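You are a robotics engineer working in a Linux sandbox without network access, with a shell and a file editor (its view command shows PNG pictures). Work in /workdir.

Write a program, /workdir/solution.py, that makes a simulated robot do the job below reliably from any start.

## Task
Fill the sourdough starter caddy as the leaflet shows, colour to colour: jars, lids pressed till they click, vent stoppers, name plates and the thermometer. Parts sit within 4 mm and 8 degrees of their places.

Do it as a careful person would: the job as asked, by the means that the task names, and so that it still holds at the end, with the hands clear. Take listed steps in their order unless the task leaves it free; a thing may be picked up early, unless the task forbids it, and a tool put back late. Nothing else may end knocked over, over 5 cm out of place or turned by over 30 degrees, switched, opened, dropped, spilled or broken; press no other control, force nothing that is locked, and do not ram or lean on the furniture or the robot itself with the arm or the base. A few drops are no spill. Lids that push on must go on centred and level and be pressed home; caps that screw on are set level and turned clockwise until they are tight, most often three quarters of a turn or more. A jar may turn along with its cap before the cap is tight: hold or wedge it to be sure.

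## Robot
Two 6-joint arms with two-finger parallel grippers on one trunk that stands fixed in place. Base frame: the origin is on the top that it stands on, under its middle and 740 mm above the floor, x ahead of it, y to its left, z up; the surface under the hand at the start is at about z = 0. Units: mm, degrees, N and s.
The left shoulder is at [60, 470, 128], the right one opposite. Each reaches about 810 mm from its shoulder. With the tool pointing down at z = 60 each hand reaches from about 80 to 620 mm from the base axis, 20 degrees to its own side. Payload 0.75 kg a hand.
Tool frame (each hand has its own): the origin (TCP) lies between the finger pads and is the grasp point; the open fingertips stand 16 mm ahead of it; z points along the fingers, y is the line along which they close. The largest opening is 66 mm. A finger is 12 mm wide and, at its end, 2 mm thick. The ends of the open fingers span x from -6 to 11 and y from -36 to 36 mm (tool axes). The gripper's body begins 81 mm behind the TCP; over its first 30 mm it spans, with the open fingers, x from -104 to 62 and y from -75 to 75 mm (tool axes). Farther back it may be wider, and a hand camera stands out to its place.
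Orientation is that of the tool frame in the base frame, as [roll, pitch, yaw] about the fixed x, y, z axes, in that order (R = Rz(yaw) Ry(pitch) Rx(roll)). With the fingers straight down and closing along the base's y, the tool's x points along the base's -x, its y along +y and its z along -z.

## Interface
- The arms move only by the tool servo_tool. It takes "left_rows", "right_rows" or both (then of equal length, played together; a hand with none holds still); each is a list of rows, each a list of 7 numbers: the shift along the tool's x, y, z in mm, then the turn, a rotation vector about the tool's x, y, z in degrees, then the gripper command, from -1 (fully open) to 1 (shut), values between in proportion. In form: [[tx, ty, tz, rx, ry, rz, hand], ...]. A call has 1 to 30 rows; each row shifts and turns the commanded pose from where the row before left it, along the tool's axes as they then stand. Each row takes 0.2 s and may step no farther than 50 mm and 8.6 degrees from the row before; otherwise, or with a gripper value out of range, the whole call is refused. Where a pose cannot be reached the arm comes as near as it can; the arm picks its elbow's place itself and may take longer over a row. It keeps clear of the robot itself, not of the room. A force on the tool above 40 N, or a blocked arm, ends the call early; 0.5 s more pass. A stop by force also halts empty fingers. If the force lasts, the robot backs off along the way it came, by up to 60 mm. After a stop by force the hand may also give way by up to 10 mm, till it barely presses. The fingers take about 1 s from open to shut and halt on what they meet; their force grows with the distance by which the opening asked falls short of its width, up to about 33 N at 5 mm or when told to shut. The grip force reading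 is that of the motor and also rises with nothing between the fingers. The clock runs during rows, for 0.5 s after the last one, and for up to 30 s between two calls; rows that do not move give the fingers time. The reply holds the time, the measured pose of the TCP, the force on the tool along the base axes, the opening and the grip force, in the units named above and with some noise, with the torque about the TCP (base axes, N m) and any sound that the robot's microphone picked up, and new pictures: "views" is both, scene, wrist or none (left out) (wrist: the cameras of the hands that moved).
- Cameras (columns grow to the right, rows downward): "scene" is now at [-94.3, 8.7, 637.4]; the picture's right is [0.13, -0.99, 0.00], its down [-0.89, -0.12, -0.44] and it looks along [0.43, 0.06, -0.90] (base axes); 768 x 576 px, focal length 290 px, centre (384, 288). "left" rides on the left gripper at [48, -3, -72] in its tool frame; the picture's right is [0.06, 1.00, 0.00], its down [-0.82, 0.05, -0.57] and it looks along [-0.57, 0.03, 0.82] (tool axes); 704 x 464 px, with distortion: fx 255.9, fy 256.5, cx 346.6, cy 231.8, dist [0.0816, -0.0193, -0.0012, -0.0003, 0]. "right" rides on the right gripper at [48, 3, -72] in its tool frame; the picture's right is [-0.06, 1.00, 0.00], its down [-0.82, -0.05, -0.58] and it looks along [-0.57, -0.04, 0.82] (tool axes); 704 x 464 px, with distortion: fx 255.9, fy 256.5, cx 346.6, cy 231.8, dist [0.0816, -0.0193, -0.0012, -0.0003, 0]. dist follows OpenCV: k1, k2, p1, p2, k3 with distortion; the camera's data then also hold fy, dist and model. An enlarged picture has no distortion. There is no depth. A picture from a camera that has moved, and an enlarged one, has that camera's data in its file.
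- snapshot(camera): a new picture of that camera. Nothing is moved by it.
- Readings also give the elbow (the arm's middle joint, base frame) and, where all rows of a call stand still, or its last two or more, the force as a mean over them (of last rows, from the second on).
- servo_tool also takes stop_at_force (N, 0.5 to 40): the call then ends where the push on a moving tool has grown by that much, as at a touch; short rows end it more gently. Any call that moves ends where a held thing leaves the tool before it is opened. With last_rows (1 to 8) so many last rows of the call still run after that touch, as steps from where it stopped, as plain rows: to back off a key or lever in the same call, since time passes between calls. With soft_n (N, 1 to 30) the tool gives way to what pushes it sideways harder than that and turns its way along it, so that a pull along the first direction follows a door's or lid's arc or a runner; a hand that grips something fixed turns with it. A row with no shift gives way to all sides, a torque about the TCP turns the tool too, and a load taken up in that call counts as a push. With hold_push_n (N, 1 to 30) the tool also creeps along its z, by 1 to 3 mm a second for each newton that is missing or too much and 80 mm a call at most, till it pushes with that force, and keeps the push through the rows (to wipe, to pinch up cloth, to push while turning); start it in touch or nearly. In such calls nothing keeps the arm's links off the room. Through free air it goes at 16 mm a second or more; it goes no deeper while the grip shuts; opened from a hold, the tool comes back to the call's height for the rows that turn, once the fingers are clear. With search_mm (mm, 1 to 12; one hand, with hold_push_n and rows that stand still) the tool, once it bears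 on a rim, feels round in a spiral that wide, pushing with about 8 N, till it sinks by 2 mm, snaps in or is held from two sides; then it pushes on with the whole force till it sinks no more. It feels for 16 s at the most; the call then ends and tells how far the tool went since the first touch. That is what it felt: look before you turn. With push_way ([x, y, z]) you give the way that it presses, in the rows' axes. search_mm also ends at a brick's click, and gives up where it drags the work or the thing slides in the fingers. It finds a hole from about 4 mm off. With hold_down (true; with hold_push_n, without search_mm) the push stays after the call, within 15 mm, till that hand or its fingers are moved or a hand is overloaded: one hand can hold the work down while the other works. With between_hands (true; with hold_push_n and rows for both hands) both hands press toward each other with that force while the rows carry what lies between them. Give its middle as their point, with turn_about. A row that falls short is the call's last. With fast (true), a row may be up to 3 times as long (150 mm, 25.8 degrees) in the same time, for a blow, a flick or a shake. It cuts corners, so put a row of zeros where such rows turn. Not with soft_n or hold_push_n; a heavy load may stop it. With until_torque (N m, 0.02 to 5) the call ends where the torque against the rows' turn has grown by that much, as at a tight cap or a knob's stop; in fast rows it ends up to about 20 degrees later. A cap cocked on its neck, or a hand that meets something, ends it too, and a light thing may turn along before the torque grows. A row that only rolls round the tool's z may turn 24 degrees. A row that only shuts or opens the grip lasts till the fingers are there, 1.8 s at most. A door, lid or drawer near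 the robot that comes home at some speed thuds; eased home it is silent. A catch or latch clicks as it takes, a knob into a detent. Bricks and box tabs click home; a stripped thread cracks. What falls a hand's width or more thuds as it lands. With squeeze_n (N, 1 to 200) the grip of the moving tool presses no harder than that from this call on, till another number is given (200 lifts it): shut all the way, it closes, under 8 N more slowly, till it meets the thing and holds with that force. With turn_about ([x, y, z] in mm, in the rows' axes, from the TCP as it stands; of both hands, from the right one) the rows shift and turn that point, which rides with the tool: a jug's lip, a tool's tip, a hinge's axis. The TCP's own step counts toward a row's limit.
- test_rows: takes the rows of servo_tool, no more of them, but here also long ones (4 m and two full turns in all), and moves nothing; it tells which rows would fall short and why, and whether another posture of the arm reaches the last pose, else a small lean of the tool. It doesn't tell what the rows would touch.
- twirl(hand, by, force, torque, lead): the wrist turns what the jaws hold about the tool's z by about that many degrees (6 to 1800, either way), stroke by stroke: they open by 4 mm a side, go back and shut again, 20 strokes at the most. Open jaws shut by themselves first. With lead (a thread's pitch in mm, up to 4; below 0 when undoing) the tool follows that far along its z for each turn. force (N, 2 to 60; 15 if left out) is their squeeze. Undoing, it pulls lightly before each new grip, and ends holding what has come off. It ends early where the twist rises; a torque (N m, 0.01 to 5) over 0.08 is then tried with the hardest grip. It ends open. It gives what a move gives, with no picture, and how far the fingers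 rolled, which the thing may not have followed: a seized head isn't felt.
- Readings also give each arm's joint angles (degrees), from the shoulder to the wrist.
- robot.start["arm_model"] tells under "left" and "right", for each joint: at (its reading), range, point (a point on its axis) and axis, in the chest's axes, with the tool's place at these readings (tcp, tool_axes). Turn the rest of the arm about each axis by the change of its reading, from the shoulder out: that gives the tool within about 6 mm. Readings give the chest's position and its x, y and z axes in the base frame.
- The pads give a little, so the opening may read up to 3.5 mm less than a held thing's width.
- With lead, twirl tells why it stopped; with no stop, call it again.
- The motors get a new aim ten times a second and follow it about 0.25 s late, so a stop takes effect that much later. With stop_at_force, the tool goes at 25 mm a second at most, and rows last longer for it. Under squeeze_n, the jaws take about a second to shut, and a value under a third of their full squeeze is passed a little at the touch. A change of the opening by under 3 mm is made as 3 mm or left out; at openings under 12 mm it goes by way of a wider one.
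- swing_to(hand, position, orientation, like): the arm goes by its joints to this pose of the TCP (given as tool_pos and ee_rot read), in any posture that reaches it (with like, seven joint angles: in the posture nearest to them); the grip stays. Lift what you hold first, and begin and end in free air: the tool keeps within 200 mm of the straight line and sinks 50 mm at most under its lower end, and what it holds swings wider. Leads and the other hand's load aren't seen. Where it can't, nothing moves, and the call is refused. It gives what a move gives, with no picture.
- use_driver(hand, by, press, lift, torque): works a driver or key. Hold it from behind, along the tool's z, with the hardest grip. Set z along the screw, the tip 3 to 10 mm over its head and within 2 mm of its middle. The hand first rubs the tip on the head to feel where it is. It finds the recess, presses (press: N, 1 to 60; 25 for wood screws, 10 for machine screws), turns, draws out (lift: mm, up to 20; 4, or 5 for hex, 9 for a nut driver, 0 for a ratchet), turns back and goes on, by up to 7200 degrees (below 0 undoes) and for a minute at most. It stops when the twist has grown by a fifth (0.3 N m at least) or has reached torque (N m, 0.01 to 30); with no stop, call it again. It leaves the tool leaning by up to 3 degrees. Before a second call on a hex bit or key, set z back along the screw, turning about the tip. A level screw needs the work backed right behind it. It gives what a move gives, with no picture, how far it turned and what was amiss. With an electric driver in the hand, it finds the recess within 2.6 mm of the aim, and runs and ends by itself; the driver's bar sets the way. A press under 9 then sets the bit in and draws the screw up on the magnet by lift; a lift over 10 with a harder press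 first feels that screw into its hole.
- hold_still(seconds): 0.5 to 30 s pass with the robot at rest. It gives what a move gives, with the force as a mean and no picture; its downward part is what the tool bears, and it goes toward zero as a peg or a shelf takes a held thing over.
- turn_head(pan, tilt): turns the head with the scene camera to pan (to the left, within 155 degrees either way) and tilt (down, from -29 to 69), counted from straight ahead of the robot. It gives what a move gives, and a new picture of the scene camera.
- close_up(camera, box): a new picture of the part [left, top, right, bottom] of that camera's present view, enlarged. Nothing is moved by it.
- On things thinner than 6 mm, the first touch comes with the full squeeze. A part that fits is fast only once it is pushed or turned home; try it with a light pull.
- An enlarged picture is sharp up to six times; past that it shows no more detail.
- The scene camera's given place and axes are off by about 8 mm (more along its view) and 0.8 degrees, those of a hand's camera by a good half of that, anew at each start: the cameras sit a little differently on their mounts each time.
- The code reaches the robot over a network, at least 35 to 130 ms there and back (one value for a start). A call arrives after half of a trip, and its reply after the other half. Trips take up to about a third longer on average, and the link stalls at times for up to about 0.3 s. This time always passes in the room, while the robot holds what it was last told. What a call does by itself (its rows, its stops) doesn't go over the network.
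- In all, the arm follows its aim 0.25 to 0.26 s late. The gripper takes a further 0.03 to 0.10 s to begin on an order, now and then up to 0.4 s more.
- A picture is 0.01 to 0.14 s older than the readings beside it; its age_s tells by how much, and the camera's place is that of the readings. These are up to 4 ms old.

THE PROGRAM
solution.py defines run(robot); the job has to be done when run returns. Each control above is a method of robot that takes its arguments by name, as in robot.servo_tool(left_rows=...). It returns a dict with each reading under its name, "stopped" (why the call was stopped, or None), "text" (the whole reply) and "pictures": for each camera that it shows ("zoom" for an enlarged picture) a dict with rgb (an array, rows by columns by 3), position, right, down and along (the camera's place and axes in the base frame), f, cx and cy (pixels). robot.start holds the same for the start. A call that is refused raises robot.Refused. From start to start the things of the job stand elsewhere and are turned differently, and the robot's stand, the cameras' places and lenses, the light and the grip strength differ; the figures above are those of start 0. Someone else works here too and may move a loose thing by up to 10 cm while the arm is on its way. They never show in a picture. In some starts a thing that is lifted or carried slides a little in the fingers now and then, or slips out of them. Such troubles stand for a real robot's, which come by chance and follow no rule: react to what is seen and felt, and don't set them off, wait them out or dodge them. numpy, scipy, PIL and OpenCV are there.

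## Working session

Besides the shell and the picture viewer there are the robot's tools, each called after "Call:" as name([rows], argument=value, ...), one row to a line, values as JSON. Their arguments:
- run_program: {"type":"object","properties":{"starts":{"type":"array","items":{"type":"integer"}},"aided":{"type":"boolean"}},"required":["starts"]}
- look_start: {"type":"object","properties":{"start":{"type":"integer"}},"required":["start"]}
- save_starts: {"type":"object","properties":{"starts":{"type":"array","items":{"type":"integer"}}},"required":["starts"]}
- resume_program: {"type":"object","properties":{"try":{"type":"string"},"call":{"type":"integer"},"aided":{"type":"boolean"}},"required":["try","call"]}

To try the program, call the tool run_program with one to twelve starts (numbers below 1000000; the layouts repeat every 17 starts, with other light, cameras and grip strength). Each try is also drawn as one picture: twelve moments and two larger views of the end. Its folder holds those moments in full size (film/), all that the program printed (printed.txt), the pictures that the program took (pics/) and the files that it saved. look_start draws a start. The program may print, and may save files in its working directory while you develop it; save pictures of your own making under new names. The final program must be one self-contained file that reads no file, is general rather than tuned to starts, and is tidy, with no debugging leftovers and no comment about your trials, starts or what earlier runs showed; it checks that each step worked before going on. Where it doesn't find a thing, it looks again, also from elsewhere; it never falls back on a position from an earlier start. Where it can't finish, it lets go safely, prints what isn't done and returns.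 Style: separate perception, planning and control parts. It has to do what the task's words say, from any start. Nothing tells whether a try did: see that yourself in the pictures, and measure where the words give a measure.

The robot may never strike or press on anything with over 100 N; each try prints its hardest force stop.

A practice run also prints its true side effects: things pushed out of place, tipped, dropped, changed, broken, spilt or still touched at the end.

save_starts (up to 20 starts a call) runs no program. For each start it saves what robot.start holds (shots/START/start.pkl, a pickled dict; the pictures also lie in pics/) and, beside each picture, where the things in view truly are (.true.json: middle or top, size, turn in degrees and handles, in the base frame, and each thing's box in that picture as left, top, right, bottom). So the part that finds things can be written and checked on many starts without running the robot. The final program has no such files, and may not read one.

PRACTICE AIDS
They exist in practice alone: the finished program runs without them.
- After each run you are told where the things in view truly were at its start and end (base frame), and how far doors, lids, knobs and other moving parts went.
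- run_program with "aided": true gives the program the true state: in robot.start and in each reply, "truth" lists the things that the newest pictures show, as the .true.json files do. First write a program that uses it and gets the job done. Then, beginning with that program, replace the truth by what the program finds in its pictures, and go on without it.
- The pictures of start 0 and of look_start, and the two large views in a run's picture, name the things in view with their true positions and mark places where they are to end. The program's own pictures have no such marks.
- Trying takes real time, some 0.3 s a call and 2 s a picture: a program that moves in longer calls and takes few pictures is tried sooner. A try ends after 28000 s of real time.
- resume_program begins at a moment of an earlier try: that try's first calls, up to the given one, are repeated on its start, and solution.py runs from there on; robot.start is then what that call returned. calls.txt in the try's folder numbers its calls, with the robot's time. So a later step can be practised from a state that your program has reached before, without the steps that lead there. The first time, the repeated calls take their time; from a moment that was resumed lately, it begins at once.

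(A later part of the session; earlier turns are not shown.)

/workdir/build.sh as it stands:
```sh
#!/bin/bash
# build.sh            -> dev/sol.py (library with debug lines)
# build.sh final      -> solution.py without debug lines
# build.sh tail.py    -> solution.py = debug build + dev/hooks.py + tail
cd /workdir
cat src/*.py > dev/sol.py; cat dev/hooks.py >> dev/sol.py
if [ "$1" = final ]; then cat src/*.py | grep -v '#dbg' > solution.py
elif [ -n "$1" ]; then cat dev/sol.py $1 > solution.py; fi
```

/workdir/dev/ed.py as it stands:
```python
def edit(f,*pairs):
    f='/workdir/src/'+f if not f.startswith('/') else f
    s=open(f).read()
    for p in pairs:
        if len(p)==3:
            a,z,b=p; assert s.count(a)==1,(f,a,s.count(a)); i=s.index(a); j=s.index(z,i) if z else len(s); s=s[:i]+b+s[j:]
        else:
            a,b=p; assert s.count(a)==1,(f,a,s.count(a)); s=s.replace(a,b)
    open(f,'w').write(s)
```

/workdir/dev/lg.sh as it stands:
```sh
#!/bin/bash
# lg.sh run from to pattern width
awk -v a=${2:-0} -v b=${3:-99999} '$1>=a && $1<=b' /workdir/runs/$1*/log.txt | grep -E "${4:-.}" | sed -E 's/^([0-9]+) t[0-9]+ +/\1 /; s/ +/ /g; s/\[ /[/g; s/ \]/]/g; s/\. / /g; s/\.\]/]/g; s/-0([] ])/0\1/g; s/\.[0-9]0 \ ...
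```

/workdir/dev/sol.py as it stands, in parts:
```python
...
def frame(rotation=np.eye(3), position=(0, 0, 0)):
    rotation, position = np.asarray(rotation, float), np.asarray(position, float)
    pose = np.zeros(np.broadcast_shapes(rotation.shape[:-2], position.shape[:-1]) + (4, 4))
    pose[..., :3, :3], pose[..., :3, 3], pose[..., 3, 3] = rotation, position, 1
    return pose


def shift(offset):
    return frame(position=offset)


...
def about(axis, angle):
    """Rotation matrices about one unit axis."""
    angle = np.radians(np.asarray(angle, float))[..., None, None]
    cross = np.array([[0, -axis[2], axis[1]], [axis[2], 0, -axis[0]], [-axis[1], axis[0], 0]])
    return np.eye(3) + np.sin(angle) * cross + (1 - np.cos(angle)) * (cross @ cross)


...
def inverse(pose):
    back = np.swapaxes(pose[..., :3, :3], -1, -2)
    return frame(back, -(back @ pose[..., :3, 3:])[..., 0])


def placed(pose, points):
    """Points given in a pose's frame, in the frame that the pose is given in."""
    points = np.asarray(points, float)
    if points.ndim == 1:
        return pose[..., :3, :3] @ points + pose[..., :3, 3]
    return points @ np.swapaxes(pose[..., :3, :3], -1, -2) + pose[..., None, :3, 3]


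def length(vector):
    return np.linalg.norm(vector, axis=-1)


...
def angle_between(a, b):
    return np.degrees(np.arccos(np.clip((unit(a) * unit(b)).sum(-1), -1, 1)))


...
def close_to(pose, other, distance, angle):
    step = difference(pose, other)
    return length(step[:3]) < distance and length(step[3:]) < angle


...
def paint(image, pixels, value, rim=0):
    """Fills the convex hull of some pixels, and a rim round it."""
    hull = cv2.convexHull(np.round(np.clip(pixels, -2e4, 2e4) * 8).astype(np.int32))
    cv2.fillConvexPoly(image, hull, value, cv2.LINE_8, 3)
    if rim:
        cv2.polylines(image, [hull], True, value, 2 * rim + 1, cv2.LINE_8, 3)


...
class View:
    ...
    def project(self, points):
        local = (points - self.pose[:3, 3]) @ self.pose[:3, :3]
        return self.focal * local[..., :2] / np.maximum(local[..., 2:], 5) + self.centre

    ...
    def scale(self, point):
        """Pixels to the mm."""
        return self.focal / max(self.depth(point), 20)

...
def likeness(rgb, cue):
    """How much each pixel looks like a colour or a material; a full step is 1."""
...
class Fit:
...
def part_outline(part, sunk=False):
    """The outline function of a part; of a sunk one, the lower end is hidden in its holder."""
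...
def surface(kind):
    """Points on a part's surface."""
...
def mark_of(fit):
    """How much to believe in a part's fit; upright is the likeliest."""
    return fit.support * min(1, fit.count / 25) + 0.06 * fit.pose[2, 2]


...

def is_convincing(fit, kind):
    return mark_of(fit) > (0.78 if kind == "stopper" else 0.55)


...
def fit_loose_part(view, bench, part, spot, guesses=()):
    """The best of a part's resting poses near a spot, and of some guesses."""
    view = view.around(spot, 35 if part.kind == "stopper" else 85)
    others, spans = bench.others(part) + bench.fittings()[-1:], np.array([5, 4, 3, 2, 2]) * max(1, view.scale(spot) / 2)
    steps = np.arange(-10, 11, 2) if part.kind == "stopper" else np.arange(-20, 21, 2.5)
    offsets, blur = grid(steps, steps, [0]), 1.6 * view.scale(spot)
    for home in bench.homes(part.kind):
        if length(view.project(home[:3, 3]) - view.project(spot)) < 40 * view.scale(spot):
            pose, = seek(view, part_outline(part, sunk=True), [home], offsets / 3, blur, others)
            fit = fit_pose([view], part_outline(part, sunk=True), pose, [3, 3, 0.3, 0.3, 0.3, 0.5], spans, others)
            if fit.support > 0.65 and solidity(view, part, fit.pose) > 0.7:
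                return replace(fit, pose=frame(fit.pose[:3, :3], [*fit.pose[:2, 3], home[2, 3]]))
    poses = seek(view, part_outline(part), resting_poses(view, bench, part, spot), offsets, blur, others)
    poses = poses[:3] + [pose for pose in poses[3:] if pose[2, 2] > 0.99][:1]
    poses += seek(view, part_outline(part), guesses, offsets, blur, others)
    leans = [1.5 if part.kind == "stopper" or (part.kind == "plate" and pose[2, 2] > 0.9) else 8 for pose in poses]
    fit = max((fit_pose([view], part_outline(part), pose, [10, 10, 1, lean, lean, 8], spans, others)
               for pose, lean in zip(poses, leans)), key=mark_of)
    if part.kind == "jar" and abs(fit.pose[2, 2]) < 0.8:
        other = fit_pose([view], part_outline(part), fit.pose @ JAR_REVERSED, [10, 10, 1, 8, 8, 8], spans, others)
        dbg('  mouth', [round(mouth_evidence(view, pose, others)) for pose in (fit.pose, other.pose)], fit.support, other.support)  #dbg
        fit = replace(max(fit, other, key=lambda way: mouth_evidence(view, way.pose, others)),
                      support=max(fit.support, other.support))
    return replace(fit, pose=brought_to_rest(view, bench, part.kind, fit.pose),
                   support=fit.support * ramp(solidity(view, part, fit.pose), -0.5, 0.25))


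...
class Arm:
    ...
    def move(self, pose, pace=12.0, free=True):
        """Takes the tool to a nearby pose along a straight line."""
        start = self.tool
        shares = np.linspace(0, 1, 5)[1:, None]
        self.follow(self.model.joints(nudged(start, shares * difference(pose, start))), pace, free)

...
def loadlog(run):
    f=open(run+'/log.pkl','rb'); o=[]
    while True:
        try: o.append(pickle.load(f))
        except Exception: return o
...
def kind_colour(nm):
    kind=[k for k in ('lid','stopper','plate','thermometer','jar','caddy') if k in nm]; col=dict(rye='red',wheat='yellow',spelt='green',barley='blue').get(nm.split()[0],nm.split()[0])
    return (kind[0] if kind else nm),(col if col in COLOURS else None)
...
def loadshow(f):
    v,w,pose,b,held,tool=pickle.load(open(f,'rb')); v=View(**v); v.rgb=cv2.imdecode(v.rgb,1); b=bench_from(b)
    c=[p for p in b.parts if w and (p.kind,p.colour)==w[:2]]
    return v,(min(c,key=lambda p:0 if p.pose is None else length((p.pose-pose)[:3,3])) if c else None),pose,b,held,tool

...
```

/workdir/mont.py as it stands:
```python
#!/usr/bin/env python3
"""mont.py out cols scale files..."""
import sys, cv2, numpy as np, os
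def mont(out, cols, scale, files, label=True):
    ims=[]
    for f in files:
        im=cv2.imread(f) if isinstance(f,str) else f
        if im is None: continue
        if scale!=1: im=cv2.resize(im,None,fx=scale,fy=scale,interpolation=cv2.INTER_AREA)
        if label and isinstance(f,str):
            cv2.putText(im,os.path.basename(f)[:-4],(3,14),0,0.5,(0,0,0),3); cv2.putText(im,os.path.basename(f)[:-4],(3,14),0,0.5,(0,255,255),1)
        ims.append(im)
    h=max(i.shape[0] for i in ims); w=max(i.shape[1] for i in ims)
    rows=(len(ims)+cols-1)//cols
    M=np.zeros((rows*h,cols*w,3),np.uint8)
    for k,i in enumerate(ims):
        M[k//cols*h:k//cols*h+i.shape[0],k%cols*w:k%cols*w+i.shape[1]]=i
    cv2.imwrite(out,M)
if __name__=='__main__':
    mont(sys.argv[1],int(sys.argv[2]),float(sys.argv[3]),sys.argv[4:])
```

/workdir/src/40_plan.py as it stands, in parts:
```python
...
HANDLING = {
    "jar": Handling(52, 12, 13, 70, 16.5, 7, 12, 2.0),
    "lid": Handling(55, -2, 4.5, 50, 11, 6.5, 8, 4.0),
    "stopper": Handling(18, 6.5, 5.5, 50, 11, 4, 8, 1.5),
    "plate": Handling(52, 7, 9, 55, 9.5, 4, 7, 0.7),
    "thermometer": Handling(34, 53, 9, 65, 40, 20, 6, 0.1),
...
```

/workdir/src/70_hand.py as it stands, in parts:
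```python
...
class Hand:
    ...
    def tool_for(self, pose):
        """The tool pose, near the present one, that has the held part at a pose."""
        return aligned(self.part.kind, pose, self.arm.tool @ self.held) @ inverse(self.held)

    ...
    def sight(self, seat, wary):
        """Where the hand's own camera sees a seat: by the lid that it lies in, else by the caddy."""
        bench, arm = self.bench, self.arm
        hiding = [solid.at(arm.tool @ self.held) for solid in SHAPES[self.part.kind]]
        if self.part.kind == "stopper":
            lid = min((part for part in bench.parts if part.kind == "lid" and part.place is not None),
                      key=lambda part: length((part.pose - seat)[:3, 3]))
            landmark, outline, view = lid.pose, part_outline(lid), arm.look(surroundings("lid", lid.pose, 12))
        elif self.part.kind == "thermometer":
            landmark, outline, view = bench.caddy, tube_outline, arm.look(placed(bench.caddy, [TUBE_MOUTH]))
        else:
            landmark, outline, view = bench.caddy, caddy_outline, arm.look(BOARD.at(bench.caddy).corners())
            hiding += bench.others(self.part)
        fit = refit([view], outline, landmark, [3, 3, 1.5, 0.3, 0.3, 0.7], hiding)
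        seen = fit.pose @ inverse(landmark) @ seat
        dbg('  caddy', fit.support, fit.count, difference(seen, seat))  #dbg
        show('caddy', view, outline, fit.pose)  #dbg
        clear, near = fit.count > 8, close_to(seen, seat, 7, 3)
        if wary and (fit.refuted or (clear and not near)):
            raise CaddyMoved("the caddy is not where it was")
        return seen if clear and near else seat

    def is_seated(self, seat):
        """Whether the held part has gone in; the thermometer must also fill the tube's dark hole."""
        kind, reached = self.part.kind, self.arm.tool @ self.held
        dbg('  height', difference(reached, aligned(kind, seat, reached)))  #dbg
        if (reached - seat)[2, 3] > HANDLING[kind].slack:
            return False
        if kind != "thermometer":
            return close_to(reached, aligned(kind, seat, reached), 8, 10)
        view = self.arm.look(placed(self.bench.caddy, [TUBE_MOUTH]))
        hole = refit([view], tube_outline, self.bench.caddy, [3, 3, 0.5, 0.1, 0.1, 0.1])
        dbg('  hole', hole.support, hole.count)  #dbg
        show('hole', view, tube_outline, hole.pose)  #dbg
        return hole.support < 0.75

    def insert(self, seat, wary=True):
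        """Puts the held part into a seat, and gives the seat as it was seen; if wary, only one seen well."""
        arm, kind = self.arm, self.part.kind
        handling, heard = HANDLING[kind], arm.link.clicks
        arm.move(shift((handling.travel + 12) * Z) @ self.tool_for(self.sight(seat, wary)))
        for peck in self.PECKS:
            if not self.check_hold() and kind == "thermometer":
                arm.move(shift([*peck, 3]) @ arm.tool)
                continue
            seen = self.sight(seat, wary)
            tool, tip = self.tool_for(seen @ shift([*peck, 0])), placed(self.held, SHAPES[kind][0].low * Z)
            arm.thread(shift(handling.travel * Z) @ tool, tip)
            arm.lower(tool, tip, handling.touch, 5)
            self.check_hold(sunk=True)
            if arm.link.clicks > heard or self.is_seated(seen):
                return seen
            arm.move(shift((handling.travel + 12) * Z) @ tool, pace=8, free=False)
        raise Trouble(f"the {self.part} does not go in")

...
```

```bash
cd /workdir/dev; cat > _e.py <<'E'
from ed import edit
edit('70_hand.py',
("        return seen if clear and near else seat\n","        return replace(fit, pose=seen) if clear and near else Fit(seat, 0, 0)\n"),
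("    def is_seated(self, seat):","    def is_seated(self, seat, slack):"),
("[2, 3] > HANDLING[kind].slack:","[2, 3] > slack:"),
("""        arm.move(shift((handling.travel + 12) * Z) @ self.tool_for(self.sight(seat, wary)))
        for peck in self.PECKS:
""","""        first = self.sight(seat, wary)
        arm.move(shift((handling.travel + 12) * Z) @ self.tool_for(first.pose))
        for attempt, peck in enumerate(self.PECKS):
"""),
("""            seen = self.sight(seat, wary)
""","""            closer = self.sight(seat, wary)     # from here the fingers may hide too much
            agrees = closer.count and close_to(closer.pose, first.pose, 2.5, 3)
            seen = closer.pose if agrees or closer.count > 0.6 * first.count else first.pose
"""),
("or self.is_seated(seen):","or self.is_seated(seen, min(handling.slack + attempt, handling.travel - 4)):"))
E
python3 _e.py; cd ..; ./build.sh dev/none.py; cp -r src src_026
```

```text
(no output)
```

Call:
run_program(starts=[165,167,162,155,159,163,820104,158], aided=true)

```text
start 165: the program ran to its end; ended at 920 s after 857 calls; force stops 0; side effects: none; picture: runs/027_start165/film.png
truly, at the start (base frame, mm): starter caddy middle [330.0, 126.0, 32.0], turned -84.0 degrees; rye starter jar middle [422.0, 584.0, 49.0], turned -19.0 degrees; vent stopper middle [319.0, -199.0, 23.0], turned 159.0 degrees; rye name plate middle [195.0, 453.0, 28.0], turned -103.0 degrees; wheat starter jar middle [564.0, 454.0, 39.0], turned 122.0 degrees; vent stopper middle [401.0, -199.0, 23.0], turned 164.0 degrees; wheat name plate middle [271.0, 539.0, 28.0], turned -103.0 degrees; spelt starter jar middle [70.0, 195.0, 39.0], turned 116.0 degrees; vent stopper middle [208.0, -251.0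, 23.0], turned -9.0 degrees; spelt name plate middle [217.0, 551.0, 28.0], turned -103.0 degrees; barley starter jar middle [246.0, 689.0, 26.0], turned 175.0 degrees; vent stopper middle [139.0, -202.0, 9.0], turned -105.0 degrees; barley name plate middle [249.0, 441.0, 28.0], turned -103.0 degrees; dial thermometer middle [150.0, -82.0, 10.0], turned 31.0 degrees; red jar lid middle [205.0, -394.0, 9.0], turned -13.0 degrees; yellow jar lid middle [480.0, 94.0, 9.0], turned 109.0 degrees
truly, at the end (base frame, mm): starter caddy middle [330.0, 126.0, 32.0], turned -84.0 degrees; rye starter jar middle [326.0, 246.0, 63.0], turned 25.0 degrees; vent stopper middle [351.0, 6.0, 111.0], turned -179.0 degrees; rye name plate middle [267.0, 239.0, 42.0], turned -83.0 degrees; wheat starter jar middle [333.0, 167.0, 63.0], turned 68.0 degrees; vent stopper middle [343.0, 87.0, 111.0], turned 169.0 degrees; wheat name plate middle [276.0, 161.0, 42.0], turned -84.0 degrees; spelt starter jar middle [343.0, 87.0, 63.0], turned 162.0 degrees; vent stopper middle [326.0, 246.0, 111.0], turned 36.0 degrees; spelt name plate middle [285.0, 81.0, 42.0], turned -84.0 degrees; barley starter jar middle [351.0, 7.0, 63.0], turned 96.0 degrees; vent stopper middle [333.0, 167.0, 111.0], turned 11.0 degrees; barley name plate middle [293.0, 1.0, 42.0], turned -84.0 degrees; dial thermometer middle [386.0, 133.0, 83.0], turned -108.0 degrees; red jar lid middle [326.0, 246.0, 100.0], turned -81.0 degrees; yellow jar lid middle [333.0, 167.0, 100.0], turned 107.0 degrees
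The caddy is filled.

start 167: the program ran to its end; ended at 845 s after 775 calls; force stops 0; side effects: none; picture: runs/027_start167/film.png
truly, at the start (base frame, mm): starter caddy middle [238.0, 33.0, 32.0], turned -147.0 degrees; rye starter jar middle [121.0, 241.0, 39.0], turned -118.0 degrees; vent stopper middle [178.0, -363.0, 13.0], turned 126.0 degrees; rye name plate middle [239.0, 337.0, 28.0], turned -96.0 degrees; wheat starter jar middle [328.0, 497.0, 49.0], turned 95.0 degrees; vent stopper middle [309.0, -488.0, 13.0], turned -98.0 degrees; wheat name plate middle [304.0, 430.0, 28.0], turned -96.0 degrees; spelt starter jar middle [496.0, 390.0, 49.0], turned 9.0 degrees; vent stopper middle [403.0, -300.0, 23.0], turned -174.0 degrees; spelt name plate middle [250.0, 436.0, 28.0], turned -96.0 degrees; barley starter jar middle [527.0, 50.0, 39.0], turned -6.0 degrees; vent stopper middle [492.0, -240.0, 23.0], turned -49.0 degrees; barley name plate middle [294.0, 331.0, 28.0], turned -96.0 degrees; dial thermometer middle [374.0, -356.0, 20.0], turned 123.0 degrees; red jar lid middle [473.0, -31.0, 9.0], turned -22.0 degrees; yellow jar lid middle [137.0, -199.0, 9.0], turned 137.0 degrees
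truly, at the end (base frame, mm): starter caddy middle [238.0, 33.0, 32.0], turned -147.0 degrees; rye starter jar middle [343.0, 93.0, 63.0], turned -53.0 degrees; vent stopper middle [343.0, 93.0, 111.0], turned 8.0 degrees; rye name plate middle [311.0, 140.0, 42.0], turned -147.0 degrees; wheat starter jar middle [276.0, 48.0, 63.0], turned -12.0 degrees; vent stopper middle [143.0, -39.0, 111.0], turned -107.0 degrees; wheat name plate middle [244.0, 96.0, 42.0], turned -147.0 degrees; spelt starter jar middle [209.0, 5.0, 63.0], turned -51.0 degrees; vent stopper middle [276.0, 48.0, 111.0], turned -44.0 degrees; spelt name plate middle [177.0, 52.0, 42.0], turned -146.0 degrees; barley starter jar middle [143.0, -39.0, 63.0], turned -106.0 degrees; vent stopper middle [210.0, 5.0, 111.0], turned -4.0 degrees; barley name plate middle [110.0, 8.0, 42.0], turned -147.0 degrees; dial thermometer middle [269.0, -14.0, 83.0], turned -135.0 degrees; red jar lid middle [343.0, 93.0, 100.0], turned 101.0 degrees; yellow jar lid middle [276.0, 48.0, 100.0], turned 124.0 degrees
While placing the yellow jar: stopped in row 11 (left hand): the held thing left the tool; the commanded pose is now the measured one
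The caddy is filled.

start 162: the program ran to its end; ended at 955 s after 815 calls; force stops 0; side effects: none; picture: runs/027_start162/film.png
truly, at the start (base frame, mm): starter caddy middle [218.0, 143.0, 32.0], turned -1.0 degrees; rye starter jar middle [428.0, 613.0, 44.0], turned -49.0 degrees; vent stopper middle [107.0, -75.0, 13.0], turned 150.0 degrees; rye name plate middle [189.0, 398.0, 28.0], turned -88.0 degrees; wheat starter jar middle [383.0, 490.0, 49.0], turned -106.0 degrees; vent stopper middle [264.0, -29.0, 13.0], turned -138.0 degrees; wheat name plate middle [240.0, 500.0, 28.0], turned -88.0 degrees; spelt starter jar middle [366.0, 359.0, 49.0], turned -116.0 degrees; vent stopper middle [487.0, -325.0, 13.0], turned -9.0 degrees; spelt name plate middle [185.0, 498.0, 28.0], turned -88.0 degrees; barley starter jar middle [92.0, 291.0, 39.0], turned -13.0 degrees; vent stopper middle [258.0, -256.0, 23.0], turned 42.0 degrees; barley name plate middle [244.0, 400.0, 28.0], turned -88.0 degrees; dial thermometer middle [256.0, -410.0, 10.0], turned -80.0 degrees; red jar lid middle [110.0, -321.0, 9.0], turned 178.0 degrees; yellow jar lid middle [89.0, -176.0, 9.0], turned -142.0 degrees
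truly, at the end (base frame, mm): starter caddy middle [218.0, 143.0, 32.0], turned -1.0 degrees; rye starter jar middle [98.0, 154.0, 63.0], turned -52.0 degrees; vent stopper middle [337.0, 148.0, 111.0], turned 88.0 degrees; rye name plate middle [96.0, 96.0, 42.0], turned -1.0 degrees; wheat starter jar middle [178.0, 152.0, 63.0], turned -147.0 degrees; vent stopper middle [258.0, 150.0, 111.0], turned -136.0 degrees; wheat name plate middle [176.0, 93.0, 42.0], turned -1.0 degrees; spelt starter jar middle [258.0, 151.0, 63.0], turned -129.0 degrees; vent stopper middle [98.0, 154.0, 111.0], turned 20.0 degrees; spelt name plate middle [257.0, 92.0, 42.0], turned -1.0 degrees; barley starter jar middle [337.0, 148.0, 63.0], turned -119.0 degrees; vent stopper middle [178.0, 152.0, 111.0], turned 34.0 degrees; barley name plate middle [337.0, 90.0, 42.0], turned -1.0 degrees; dial thermometer middle [219.0, 198.0, 83.0], turned -42.0 degrees; red jar lid middle [98.0, 154.0, 100.0], turned 0.0 degrees; yellow jar lid middle [178.0, 152.0, 100.0], turned 68.0 degrees
While placing the red jar: the red jar is not where it was
The caddy is filled.

start 155: the program ran to its end; ended at 760 s after 689 calls; force stops 0; side effects: none; picture: runs/027_start155/film.png
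truly, at the start (base frame, mm): starter caddy middle [310.0, 67.0, 32.0], turned 177.0 degrees; rye starter jar middle [486.0, 277.0, 49.0], turned -176.0 degrees; vent stopper middle [404.0, -203.0, 23.0], turned -120.0 degrees; rye name plate middle [212.0, 332.0, 28.0], turned -85.0 degrees; wheat starter jar middle [334.0, 457.0, 49.0], turned -9.0 degrees; vent stopper middle [223.0, -393.0, 23.0], turned 154.0 degrees; wheat name plate middle [258.0, 436.0, 28.0], turned -85.0 degrees; spelt starter jar middle [397.0, 192.0, 39.0], turned 171.0 degrees; vent stopper middle [188.0, -399.0, 13.0], turned 175.0 degrees; spelt name plate middle [203.0, 431.0, 28.0], turned -85.0 degrees; barley starter jar middle [549.0, 484.0, 39.0], turned 145.0 degrees; vent stopper middle [353.0, -141.0, 13.0], turned 59.0 degrees; barley name plate middle [266.0, 336.0, 28.0], turned -85.0 degrees; dial thermometer middle [197.0, -467.0, 10.0], turned 21.0 degrees; red jar lid middle [497.0, -269.0, 18.0], turned -155.0 degrees; yellow jar lid middle [637.0, -335.0, 9.0], turned 3.0 degrees
truly, at the end (base frame, mm): starter caddy middle [310.0, 67.0, 32.0], turned 177.0 degrees; rye starter jar middle [430.0, 54.0, 63.0], turned 174.0 degrees; vent stopper middle [190.0, 66.0, 111.0], turned -94.0 degrees; rye name plate middle [433.0, 111.0, 42.0], turned 177.0 degrees; wheat starter jar middle [350.0, 58.0, 63.0], turned -62.0 degrees; vent stopper middle [349.0, 58.0, 111.0], turned -66.0 degrees; wheat name plate middle [353.0, 115.0, 42.0], turned 177.0 degrees; spelt starter jar middle [270.0, 61.0, 63.0], turned 166.0 degrees; vent stopper middle [430.0, 53.0, 111.0], turned 62.0 degrees; spelt name plate middle [272.0, 120.0, 42.0], turned 177.0 degrees; barley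 starter jar middle [190.0, 66.0, 63.0], turned 12.0 degrees; vent stopper middle [270.0, 61.0, 111.0], turned 72.0 degrees; barley name plate middle [193.0, 123.0, 42.0], turned 177.0 degrees; dial thermometer middle [307.0, 11.0, 83.0], turned -122.0 degrees; red jar lid middle [430.0, 54.0, 100.0], turned -67.0 degrees; yellow jar lid middle [350.0, 58.0, 100.0], turned 28.0 degrees
The caddy is filled.

start 159: the program ran to its end; ended at 947 s after 812 calls; force stops 0; side effects: none; picture: runs/027_start159/film.png
truly, at the start (base frame, mm): starter caddy middle [244.0, -34.0, 32.0], turned -7.0 degrees; rye starter jar middle [292.0, 199.0, 49.0], turned -169.0 degrees; vent stopper middle [443.0, -291.0, 23.0], turned -126.0 degrees; rye name plate middle [158.0, 211.0, 28.0], turned -92.0 degrees; wheat starter jar middle [393.0, 376.0, 49.0], turned -129.0 degrees; vent stopper middle [242.0, -571.0, 13.0], turned -40.0 degrees; wheat name plate middle [216.0, 310.0, 28.0], turned -92.0 degrees; spelt starter jar middle [689.0, 163.0, 39.0], turned -61.0 degrees; vent stopper middle [400.0, -361.0, 23.0], turned -161.0 degrees; spelt name plate middle [161.0, 311.0, 28.0], turned -92.0 degrees; barley starter jar middle [460.0, 27.0, 39.0], turned -100.0 degrees; vent stopper middle [370.0, -224.0, 13.0], turned -72.0 degrees; barley name plate middle [213.0, 210.0, 28.0], turned -92.0 degrees; dial thermometer middle [332.0, -381.0, 20.0], turned -179.0 degrees; red jar lid middle [403.0, -434.0, 19.0], turned 59.0 degrees; yellow jar lid middle [137.0, -244.0, 9.0], turned -21.0 degrees
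truly, at the end (base frame, mm): starter caddy middle [244.0, -34.0, 32.0], turned -7.0 degrees; rye starter jar middle [126.0, -12.0, 63.0], turned -105.0 degrees; vent stopper middle [285.0, -30.0, 111.0], turned -92.0 degrees; rye name plate middle [120.0, -70.0, 42.0], turned -7.0 degrees; wheat starter jar middle [206.0, -21.0, 63.0], turned -155.0 degrees; vent stopper middle [126.0, -12.0, 111.0], turned 71.0 degrees; wheat name plate middle [198.0, -79.0, 42.0], turned -7.0 degrees; spelt starter jar middle [285.0, -30.0, 63.0], turned 173.0 degrees; vent stopper middle [206.0, -22.0, 111.0], turned -98.0 degrees; spelt name plate middle [278.0, -88.0, 42.0], turned -7.0 degrees; barley starter jar middle [364.0, -39.0, 63.0], turned -44.0 degrees; vent stopper middle [364.0, -39.0, 111.0], turned -61.0 degrees; barley name plate middle [357.0, -97.0, 42.0], turned -7.0 degrees; dial thermometer middle [251.0, 20.0, 83.0], turned 65.0 degrees; red jar lid middle [126.0, -12.0, 100.0], turned 143.0 degrees; yellow jar lid middle [206.0, -21.0, 100.0], turned -21.0 degrees
The caddy is filled.

start 163: the program ran to its end; ended at 807 s after 753 calls; force stops 0; side effects: none; picture: runs/027_start163/film.png
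truly, at the start (base frame, mm): starter caddy middle [327.0, -136.0, 32.0], turned -173.0 degrees; rye starter jar middle [438.0, 421.0, 26.0], turned -14.0 degrees; vent stopper middle [204.0, -371.0, 23.0], turned -156.0 degrees; rye name plate middle [258.0, 196.0, 28.0], turned -95.0 degrees; wheat starter jar middle [320.0, 436.0, 26.0], turned -2.0 degrees; vent stopper middle [310.0, -618.0, 13.0], turned 13.0 degrees; wheat name plate middle [322.0, 290.0, 28.0], turned -95.0 degrees; spelt starter jar middle [333.0, 41.0, 39.0], turned 111.0 degrees; vent stopper middle [494.0, -285.0, 13.0], turned 33.0 degrees; spelt name plate middle [267.0, 295.0, 28.0], turned -95.0 degrees; barley starter jar middle [519.0, 95.0, 49.0], turned 7.0 degrees; vent stopper middle [171.0, -576.0, 13.0], turned -175.0 degrees; barley name plate middle [313.0, 191.0, 28.0], turned -95.0 degrees; dial thermometer middle [144.0, -313.0, 10.0], turned -75.0 degrees; red jar lid middle [527.0, -578.0, 9.0], turned -26.0 degrees; yellow jar lid middle [210.0, -494.0, 19.0], turned -36.0 degrees
truly, at the end (base frame, mm): starter caddy middle [328.0, -136.0, 32.0], turned -173.0 degrees; rye starter jar middle [448.0, -130.0, 63.0], turned -139.0 degrees; vent stopper middle [289.0, -148.0, 111.0], turned -130.0 degrees; rye name plate middle [441.0, -72.0, 42.0], turned -173.0 degrees; wheat starter jar middle [368.0, -140.0, 63.0], turned -78.0 degrees; vent stopper middle [368.0, -140.0, 111.0], turned 88.0 degrees; wheat name plate middle [362.0, -82.0, 42.0], turned -174.0 degrees; spelt starter jar middle [289.0, -148.0, 63.0], turned 89.0 degrees; vent stopper middle [209.0, -157.0, 111.0], turned 69.0 degrees; spelt name plate middle [282.0, -91.0, 42.0], turned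 -173.0 degrees; barley starter jar middle [210.0, -158.0, 63.0], turned -58.0 degrees; vent stopper middle [448.0, -130.0, 111.0], turned 12.0 degrees; barley name plate middle [203.0, -100.0, 42.0], turned -173.0 degrees; dial thermometer middle [334.0, -190.0, 83.0], turned -173.0 degrees; red jar lid middle [448.0, -130.0, 100.0], turned 80.0 degrees; yellow jar lid middle [368.0, -140.0, 100.0], turned 9.0 degrees
The caddy is filled.

start 820104: the program ran to its end; ended at 1292 s after 1036 calls; force stops 0; side effects: none; picture: runs/027_start820104/film.png
truly, at the start (base frame, mm): starter caddy middle [241.0, -46.0, 32.0], turned 4.0 degrees; rye starter jar middle [116.0, 184.0, 43.0], turned 92.0 degrees; vent stopper middle [249.0, -517.0, 23.0], turned -46.0 degrees; rye name plate middle [171.0, 184.0, 28.0], turned -91.0 degrees; wheat starter jar middle [441.0, 293.0, 49.0], turned 24.0 degrees; vent stopper middle [476.0, -205.0, 13.0], turned -41.0 degrees; wheat name plate middle [228.0, 283.0, 28.0], turned -91.0 degrees; spelt starter jar middle [461.0, 42.0, 39.0], turned 40.0 degrees; vent stopper middle [453.0, -247.0, 13.0], turned 4.0 degrees; spelt name plate middle [173.0, 284.0, 28.0], turned -91.0 degrees; barley starter jar middle [377.0, 129.0, 49.0], turned -178.0 degrees; vent stopper middle [259.0, -622.0, 13.0], turned 48.0 degrees; barley name plate middle [226.0, 183.0, 28.0], turned -91.0 degrees; dial thermometer middle [222.0, -247.0, 10.0], turned 83.0 degrees; red jar lid middle [504.0, -534.0, 19.0], turned -45.0 degrees; yellow jar lid middle [379.0, -606.0, 9.0], turned 61.0 degrees
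truly, at the end (base frame, mm): starter caddy middle [241.0, -46.0, 32.0], turned 3.0 degrees; rye starter jar middle [121.0, -46.0, 63.0], turned 114.0 degrees; vent stopper middle [201.0, -40.0, 111.0], turned 155.0 degrees; rye name plate middle [124.0, -103.0, 42.0], turned 3.0 degrees; wheat starter jar middle [201.0, -40.0, 63.0], turned -114.0 degrees; vent stopper middle [361.0, -31.0, 111.0], turned -39.0 degrees; wheat name plate middle [205.0, -98.0, 42.0], turned 3.0 degrees; spelt starter jar middle [280.0, -36.0, 63.0], turned 55.0 degrees; vent stopper middle [281.0, -36.0, 111.0], turned -35.0 degrees; spelt name plate middle [284.0, -93.0, 42.0], turned 4.0 degrees; barley starter jar middle [361.0, -30.0, 63.0], turned 29.0 degrees; vent stopper middle [121.0, -45.0, 111.0], turned 165.0 degrees; barley name plate middle [363.0, -89.0, 42.0], turned 4.0 degrees; dial thermometer middle [237.0, 8.0, 83.0], turned 66.0 degrees; red jar lid middle [121.0, -46.0, 100.0], turned 57.0 degrees; yellow jar lid middle [201.0, -40.0, 100.0], turned 174.0 degrees
The caddy is filled.

start 158: the program ran to its end; ended at 826 s after 745 calls; force stops 0; side effects: none; picture: runs/027_start158/film.png
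truly, at the start (base frame, mm): starter caddy middle [235.0, 135.0, 32.0], turned 162.0 degrees; rye starter jar middle [401.0, 587.0, 49.0], turned -177.0 degrees; vent stopper middle [550.0, -5.0, 13.0], turned 7.0 degrees; rye name plate middle [281.0, 408.0, 28.0], turned -86.0 degrees; wheat starter jar middle [626.0, 510.0, 39.0], turned -36.0 degrees; vent stopper middle [295.0, -222.0, 23.0], turned 35.0 degrees; wheat name plate middle [329.0, 511.0, 28.0], turned -86.0 degrees; spelt starter jar middle [483.0, 264.0, 39.0], turned -155.0 degrees; vent stopper middle [221.0, -362.0, 13.0], turned 68.0 degrees; spelt name plate middle [274.0, 507.0, 28.0], turned -86.0 degrees; barley starter jar middle [395.0, 415.0, 49.0], turned 29.0 degrees; vent stopper middle [533.0, -176.0, 13.0], turned -17.0 degrees; barley name plate middle [336.0, 412.0, 28.0], turned -86.0 degrees; dial thermometer middle [250.0, -119.0, 25.0], turned 115.0 degrees; red jar lid middle [567.0, -249.0, 9.0], turned 165.0 degrees; yellow jar lid middle [370.0, -95.0, 19.0], turned -121.0 degrees
truly, at the end (base frame, mm): starter caddy middle [235.0, 135.0, 32.0], turned 162.0 degrees; rye starter jar middle [347.0, 89.0, 63.0], turned 114.0 degrees; vent stopper middle [347.0, 89.0, 111.0], turned 104.0 degrees; rye name plate middle [365.0, 144.0, 42.0], turned 162.0 degrees; wheat starter jar middle [271.0, 115.0, 63.0], turned -94.0 degrees; vent stopper middle [271.0, 115.0, 111.0], turned 89.0 degrees; wheat name plate middle [289.0, 170.0, 42.0], turned 162.0 degrees; spelt starter jar middle [195.0, 140.0, 63.0], turned -173.0 degrees; vent stopper middle [194.0, 140.0, 111.0], turned -14.0 degrees; spelt name plate middle [213.0, 194.0, 42.0], turned 161.0 degrees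; barley starter jar middle [119.0, 164.0, 63.0], turned -21.0 degrees; vent stopper middle [119.0, 165.0, 111.0], turned 13.0 degrees; barley name plate middle [137.0, 219.0, 42.0], turned 162.0 degrees; dial thermometer middle [217.0, 83.0, 83.0], turned -136.0 degrees; red jar lid middle [347.0, 89.0, 100.0], turned -46.0 degrees; yellow jar lid middle [271.0, 115.0, 100.0], turned 163.0 degrees
While placing the red lid: the red lid is not where it was
The caddy is filled.
```

```bash
cd /workdir; for r in 167 162 158; do n=$(dev/lg.sh 027_start$r 0 99999 TROUBLE | head -1 | cut -d' ' -f1); echo "== $r $n"; dev/lg.sh 027_start$r $((n-12)) $((n+20)) 'TROUBLE|plan|nearby|gripped|in hand|HEARD| (red|yellow) \[' 170; done; for r in runs/027_*; do python3 dev/end.py $r 2>&1 | tail -1 | cut -c1-200; done; cat dev/end.py
```

```text
== 167 126
114 plan yellow jar 6.02 [(1, [276.0, 51.0], 'L', 0)]
117 nearby 0.94 [-4.6 -1.9 0.1 0.2 0.7 0]
122 gripped 50.50 29.30 5.50
125 in hand 0.76 91 [0.2 0 -0.5 0.2 0.3 0] w 50.50 T[-0.6 0.8 -0.6] tilt 1/0
126 TROUBLE stopped in row 11 (left hand): the held thing left the tool; the commanded pose is now the measured one 
140 yellow [('jar', 0.99, [393.0, 348.0])]
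140 plan yellow jar 6.02 [(1, [276.0, 51.0], 'L', 0)]
143 nearby 0.93 [-3.8 0.1 0.6 0.3 0.4 0]
== 162 86
80 plan red jar 6.23 [(1, [87.0, 155.0], 'L', -8)]
83 nearby 0.82 [-1.1 -0.3 -4.5 16.5 1.8 -0.4]
83 plan red jar 6.02 [(1, [87.0, 155.0], 'L', 0)]
86 nearby 0.59 [0 -2.4 4 -13.9 0.3 0.4]
86 TROUBLE the red jar is not where it was 
99 red [('jar', 0.91, [414.0, 619.0])]
99 plan red jar 6.27 [(1, [87.0, 155.0], 'L', 8)]
102 nearby 1.04 [-0.5 -2.6 -0.7 0.1 -0.5 0.1]
== 158 234
231 plan red lid 12.16 [(1, [347.0, 95.0], 'R', 24)]
234 nearby 0.06 [-0.4 -7.8 -0.7 -0.3 -0.8 0]
234 TROUBLE the red lid is not where it was 
247 red [('lid', 1.05, [579.0, -318.0]), ('lid', 0.35, [352.0, 109.0]), ('lid', 0.18, [304.0, 110.0])]
247 plan red lid 12.16 [(1, [347.0, 95.0], 'R', 24)]
250 nearby 1.05 [-1.2 2.2 2 -1.4 -3.4 0]
from jd import *
for run in sorted(glob.glob('../runs/%s*'%sys.argv[1])):
    L=loadlog(run); last={}
    for n,kw,r in L:
        for t in r.get('truth') or []: last[t['name']]=t
    print(run[8:],[(k[:6]+k[-5:],t['tilt']) for k,t in last.items() if t['tilt']>2])
    for i,(n,kw,r) in enumerate(L):
        if 'out of reach' in r.get('text','') and len(sys.argv)>2:
            s=[k for k in kw if 'rows' in k][0].split('_')[0]; print(' ',i,s,r[s+'_tool_pos'],r[s+'_joint angles'],[l for l in r['text'].split('\n') if 'out of reach' in l][0][:330])
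```

```bash
cd /workdir; (cd dev; python3 end.py 027); O=runs/027_start162/o; python3 mont.py v/a.png 3 0.7 $O/0083_near.jpg $O/0086_near.jpg $O/0102_near.jpg
```

```text
027_start155 []
027_start158 []
027_start159 []
027_start162 []
027_start163 []
027_start165 []
027_start167 []
027_start820104 []
```

View /workdir/v/a.png

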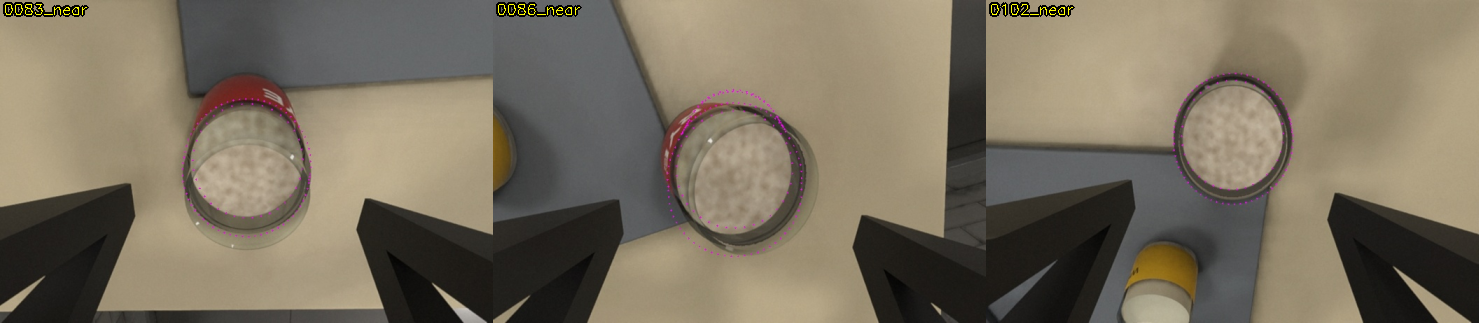

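```bash
cd /workdir/dev; cat > f3.py <<'E'
from sol import *
out=[]; cache={}
for f in sorted(glob.glob('../runs/02[2-9]_*/o/*_near.pkl')+glob.glob('../runs/03*/o/*_near.pkl')):
    v,w,pose,b,held,tool=pickle.load(open(f,'rb'))
    run=f.split('/o/')[0]; c=int(f.split('/o/')[1][:4])
    if run not in cache:
        L=loadlog(run); cad=[t for t in (L[0][2].get('truth') or []) if 'caddy' in t['name']]
        W=frame(about(Z,cad[0]['yaw']),np.r_[cad[0]['centre'][:2],0])@inverse(b['caddy']) if cad else None; cache={run:1}
    if W is None: continue
    t=[t for t in (L[c][2].get('truth') or []) if kind_colour(t['name'])==w[:2]]
    if t:
        t=min(t,key=lambda t:length(placed(W,pose[:3,3])-t['centre'])); out.append((f,w[0],placed(inverse(W),t['centre']),t['tilt']))
pickle.dump(out,open('near.pkl','wb')); print(len(out))
E
python3 f3.py; cat > f4.py <<'E'
from sol import *
n=0; M=[]
for f,kind,T,tilt in pickle.load(open('near.pkl','rb')):
    if kind not in sys.argv[1:] or '148' in f: continue
    v,p,pose,b,held,tool=loadshow(f); n+=1
    spot=placed(p.pose,part_outline(p)(v,p.pose)[0].points.mean(0)); fit=fit_loose_part(v,b,p,spot,[p.pose]); t=angle_between(fit.pose[:3,2],Z); M.append(mark_of(fit))
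    if abs(t-tilt)>5 or length(fit.pose[:3,3]-T)>9 or mark_of(fit)<.7: print(f[8:-9],kind,'%.2f'%mark_of(fit),fit.pose[:3,3]-T,'%.0f/%.0f'%(t,tilt))
print(n,np.percentile(M,[2,10,50])*100)
E
cp sol.py /tmp/sol.py; cp f4.py /tmp/f4.py; python3 /tmp/f4.py jar lid > /tmp/old.txt &
cat > _e.py <<'E'
from ed import edit
edit('30_find.py',
("def is_convincing(","""def leftover(view, part, pose):
    \"\"\"Of what has a part's colour in and closely round its outline, the share that lies outside.\"\"\"
    if not part.colour:
        return 0
    zones, pixels = np.zeros(view.rgb.shape[:2], np.uint8), view.project(placed(pose, surface(part.kind)))
    for zone, rim in ((1, 9), (2, 1.5)):
        paint(zones, pixels, zone, int(rim * view.scale(pose[:3, 3])))
    alike = likeness(view.rgb, part.colour)
    return alike[zones == 1].sum() / (alike[zones > 0].sum() + 0.03 * (zones == 2).sum() + 1)


def is_convincing("""),
("""               for pose, lean in zip(poses, leans)), key=mark_of)
""","""               for pose, lean in zip(poses, leans)),
              key=lambda fit: mark_of(fit) - 0.6 * leftover(view, part, fit.pose))
"""))
E
python3 _e.py; cd ..; ./build.sh; cd dev; python3 f4.py jar lid > /tmp/new.txt; wait; cat /tmp/old.txt; echo; cat /tmp/new.txt
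```

```text
792
022_start124/o/0223 lid 1.00 [2.8 3.6 4.8] 10/0
022_start124/o/0227 lid 0.81 [1.3 7.  4.6] 11/0
022_start124/o/0233 lid 0.77 [4.4 6.7 4.3] 8/0
022_start124/o/0326 lid 1.00 [2.  1.7 5.8] 12/0
022_start124/o/0381 lid 1.00 [3.3 4.2 5. ] 11/0
022_start124/o/0385 lid 0.81 [1.8 7.1 4.6] 10/0
022_start124/o/0391 lid 0.76 [4.3 7.9 2.9] 7/0
022_start137/o/0085 jar 0.78 [ 1.3  2.5 -3.2] 4/13
023_start136/o/0182 jar 0.67 [-0.9 -1.9 -0. ] 1/0
023_start139/o/0317 lid 0.12 [  5.  -17.4  18.4] 90/0
023_start140/o/0085 jar 0.11 [25.2 45.9  1. ] 3/0
023_start140/o/0101 jar 0.88 [-0.1 -5.2  3.6] 9/0
023_start140/o/0107 jar 0.88 [-4.4 -2.5  3.7] 9/0
023_start140/o/0178 jar 0.66 [-0.5  2.9  0.5] 0/0
023_start140/o/0210 jar 0.69 [0.9 0.2 0.5] 1/0
023_start140/o/0214 jar 0.88 [-2.8  2.4  2.7] 6/0
023_start144/o/0123 jar 0.69 [2.4 1.8 0.3] 0/0
023_start144/o/0152 jar 0.77 [ 3.6 -2.1  5.1] 15/0
023_start146/o/0187 jar 0.73 [0.8 0.4 6.1] 19/0
023_start146/o/0190 jar 0.67 [-1.6 -0.1  0.2] 0/0
023_start146/o/0193 jar 0.74 [-1.5  1.6  4.3] 13/0
023_start147/o/0121 jar 0.69 [ 3.3 -0.8  1.1] 2/0
024_start800016/o/0161 jar 0.30 [  2.7 -13.3   7.1] 42/0
024_start810005/o/0223 lid 0.70 [-3.5  0.7 -0.2] 0/0
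024_start820010/o/0112 jar 0.82 [ 4.3 -2.3  4.5] 12/0
024_start820010/o/0115 jar 0.85 [3.2 0.3 5. ] 13/0
024_start820010/o/0119 jar 0.64 [ 2.7 -3.7  2.5] 14/0
024_start820010/o/0122 jar 0.61 [ 3.4 -3.   4.2] 12/0
024_start820010/o/0190 jar 0.39 [ 4.1 -0.9  3.5] 8/0
024_start830009/o/0150 jar 0.82 [-2.1  2.6  6.6] 18/0
024_start830009/o/0153 jar 0.72 [2.8 2.1 5.6] 18/0
024_start830009/o/0157 jar 0.46 [4.6 4.7 3.3] 9/0
024_start830009/o/0360 lid 0.08 [-37.9  21.4  18.6] 86/0
025_start800100/o/0085 jar 0.62 [ 4.2 -0.9  0.6] 92/90
025_start800100/o/0377 lid 0.10 [ 31.8 -28.    4. ] 8/0
025_start800112/o/0180 jar 0.25 [ 66.6 -24.2   0.9] 2/0
025_start810110/o/0085 jar 0.78 [-3.9  4.5 -4.6] 2/14
025_start810110/o/0091 jar 0.77 [-3.5  4.4 -3.5] 4/14
025_start810110/o/0094 jar 0.67 [-2.9  4.  -3.9] 3/14
025_start810110/o/0130 jar 0.76 [-1.4  0.4  5. ] 13/0
025_start810110/o/0133 jar 0.74 [-0.8  0.7  5.2] 14/0
025_start810110/o/0139 jar 0.75 [-1.7 -1.1  4.8] 12/0
025_start810110/o/0143 jar 0.68 [-3.   0.4  5.7] 16/0
025_start810110/o/0219 jar 0.72 [-2.4  1.2  6. ] 17/0
025_start810110/o/0225 jar 0.67 [-2.8  0.8  5.9] 17/0
025_start810110/o/0229 jar 0.51 [-4.8 -0.6  5.3] 14/0
025_start810110/o/0245 jar 0.70 [-0.8 -0.3  0.1] 0/0
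025_start810110/o/0438 lid 1.02 [ 0.3 -2.5 12.2] 29/180
025_start810110/o/0441 lid 0.71 [3.2 2.1 6.5] 14/180
025_start810110/o/0445 lid 0.73 [ 0.4 -4.   5.8] 14/180
025_start820104/o/0118 jar 0.68 [-1.4 -1.8  1.1] 13/13
025_start820104/o/0124 jar 0.66 [-1.4 -1.   1.1] 12/13
027_start158/o/0085 jar 0.91 [-6.4  7.  -0.1] 1/0
027_start158/o/0234 lid 0.06 [-4.9 67.6  0. ] 0/0
027_start162/o/0083 jar 0.82 [-2.8  4.  -3.6] 2/14
027_start162/o/0086 jar 0.59 [-2.7  1.6  0.3] 12/14
027_start162/o/0159 jar 0.78 [-1.4  0.7  4.7] 11/0
027_start162/o/0162 jar 0.72 [-1.   1.1  5.1] 13/0
027_start162/o/0168 jar 0.77 [-1.1  1.1  5.1] 13/0
027_start162/o/0174 jar 0.67 [-2.7  1.1  6.5] 19/0
027_start162/o/0208 jar 0.65 [-0.8 -0.1 -0.3] 0/0
027_start162/o/0211 jar 0.68 [-0.9  0.3 -0.2] 0/0
027_start165/o/0149 jar 0.77 [4.3 0.5 3.1] 8/0
027_start165/o/0155 jar 0.72 [4.  1.1 2.1] 6/0
027_start820104/o/0119 jar 0.66 [-1.5 -1.3  0.8] 13/13
297 [29.4 69.8 87.7]

022_start124/o/0223 lid 1.00 [2.8 3.6 4.8] 10/0
022_start124/o/0227 lid 0.81 [1.3 7.  4.6] 11/0
022_start124/o/0233 lid 0.77 [4.4 6.7 4.3] 8/0
022_start124/o/0326 lid 1.00 [2.  1.7 5.8] 12/0
022_start124/o/0381 lid 1.00 [3.3 4.2 5. ] 11/0
022_start124/o/0385 lid 0.81 [1.8 7.1 4.6] 10/0
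022_start124/o/0391 lid 0.76 [4.3 7.9 2.9] 7/0
023_start136/o/0182 jar 0.67 [-0.9 -1.9 -0. ] 1/0
023_start139/o/0317 lid 0.12 [  5.  -17.4  18.4] 90/0
023_start140/o/0085 jar 0.11 [25.2 45.9  1. ] 3/0
023_start140/o/0101 jar 0.88 [-0.1 -5.2  3.6] 9/0
023_start140/o/0107 jar 0.88 [-4.4 -2.5  3.7] 9/0
023_start140/o/0178 jar 0.66 [-0.5  2.9  0.5] 0/0
023_start140/o/0210 jar 0.69 [0.9 0.2 0.5] 1/0
023_start140/o/0214 jar 0.88 [-2.8  2.4  2.7] 6/0
023_start144/o/0123 jar 0.69 [2.4 1.8 0.3] 0/0
023_start144/o/0152 jar 0.77 [ 3.6 -2.1  5.1] 15/0
023_start146/o/0190 jar 0.67 [-1.6 -0.1  0.2] 0/0
023_start146/o/0193 jar 0.70 [-1.9 -0.7  0.1] 0/0
023_start147/o/0121 jar 0.69 [ 3.3 -0.8  1.1] 2/0
024_start800016/o/0161 jar 0.30 [  2.7 -13.3   7.1] 42/0
024_start810005/o/0223 lid 0.70 [-3.5  0.7 -0.2] 0/0
024_start820010/o/0115 jar 0.85 [3.2 0.3 5. ] 13/0
024_start820010/o/0119 jar 0.64 [ 2.7 -3.7  2.5] 14/0
024_start820010/o/0122 jar 0.61 [ 3.4 -3.   4.2] 12/0
024_start820010/o/0190 jar 0.39 [ 4.1 -0.9  3.5] 8/0
024_start830009/o/0150 jar 0.82 [-2.1  2.6  6.6] 18/0
024_start830009/o/0153 jar 0.72 [2.8 2.1 5.6] 18/0
024_start830009/o/0157 jar 0.46 [4.6 4.7 3.3] 9/0
024_start830009/o/0360 lid 0.06 [-41.2  64.4  -0. ] 0/0
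025_start800100/o/0085 jar 0.62 [ 4.2 -0.9  0.6] 92/90
025_start800100/o/0377 lid 0.10 [ 31.8 -28.    4. ] 8/0
025_start800112/o/0180 jar 0.25 [ 66.6 -24.2   0.9] 2/0
025_start810110/o/0094 jar 0.66 [-1.1  5.7  0.3] 14/14
025_start810110/o/0130 jar 0.76 [-1.4  0.4  5. ] 13/0
025_start810110/o/0133 jar 0.74 [-0.8  0.7  5.2] 14/0
025_start810110/o/0139 jar 0.75 [-1.7 -1.1  4.8] 12/0
025_start810110/o/0143 jar 0.68 [-3.   0.4  5.7] 16/0
025_start810110/o/0219 jar 0.72 [-2.4  1.2  6. ] 17/0
025_start810110/o/0225 jar 0.67 [-2.8  0.8  5.9] 17/0
025_start810110/o/0229 jar 0.51 [-4.8 -0.6  5.3] 14/0
025_start810110/o/0245 jar 0.70 [-0.8 -0.3  0.1] 0/0
025_start810110/o/0438 lid 1.02 [ 0.3 -2.5 12.2] 29/180
025_start810110/o/0441 lid 0.71 [3.1 2.3 6.5] 14/180
025_start810110/o/0445 lid 0.73 [ 0.4 -4.   5.8] 14/180
025_start820104/o/0118 jar 0.68 [-1.4 -1.8  1.1] 13/13
025_start820104/o/0124 jar 0.66 [-1.4 -1.   1.1] 12/13
027_start158/o/0085 jar 0.91 [-6.4  7.  -0.1] 1/0
027_start158/o/0234 lid 0.06 [-4.9 67.6  0. ] 0/0
027_start162/o/0086 jar 0.59 [-2.7  1.6  0.3] 12/14
027_start162/o/0159 jar 0.78 [-1.4  0.7  4.7] 11/0
027_start162/o/0162 jar 0.72 [-1.   1.1  5.1] 13/0
027_start162/o/0168 jar 0.77 [-1.1  1.1  5.1] 13/0
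027_start162/o/0174 jar 0.67 [-2.7  1.1  6.5] 19/0
027_start162/o/0208 jar 0.65 [-0.8 -0.1 -0.3] 0/0
027_start162/o/0211 jar 0.68 [-0.9  0.3 -0.2] 0/0
027_start165/o/0155 jar 0.72 [4.  1.1 2.1] 6/0
027_start820104/o/0119 jar 0.66 [-1.5 -1.3  0.8] 13/13
297 [29.4 69.6 87.7]
```

```bash
cd /workdir/runs; python3 ../mont.py ../v/a.png 3 0.72 027_start162/o/0159_near.jpg 027_start162/o/0174_near.jpg 025_start810110/o/0219_near.jpg 024_start830009/o/0150_near.jpg 024_start820010/o/0115_near.jpg 023_start140/o/0107_near.jpg 022_start124/o/0223_near.jpg 022_start124/o/0227_near.jpg 025_start810110/o/0438_near.jpg
```

```text
(no output)
```

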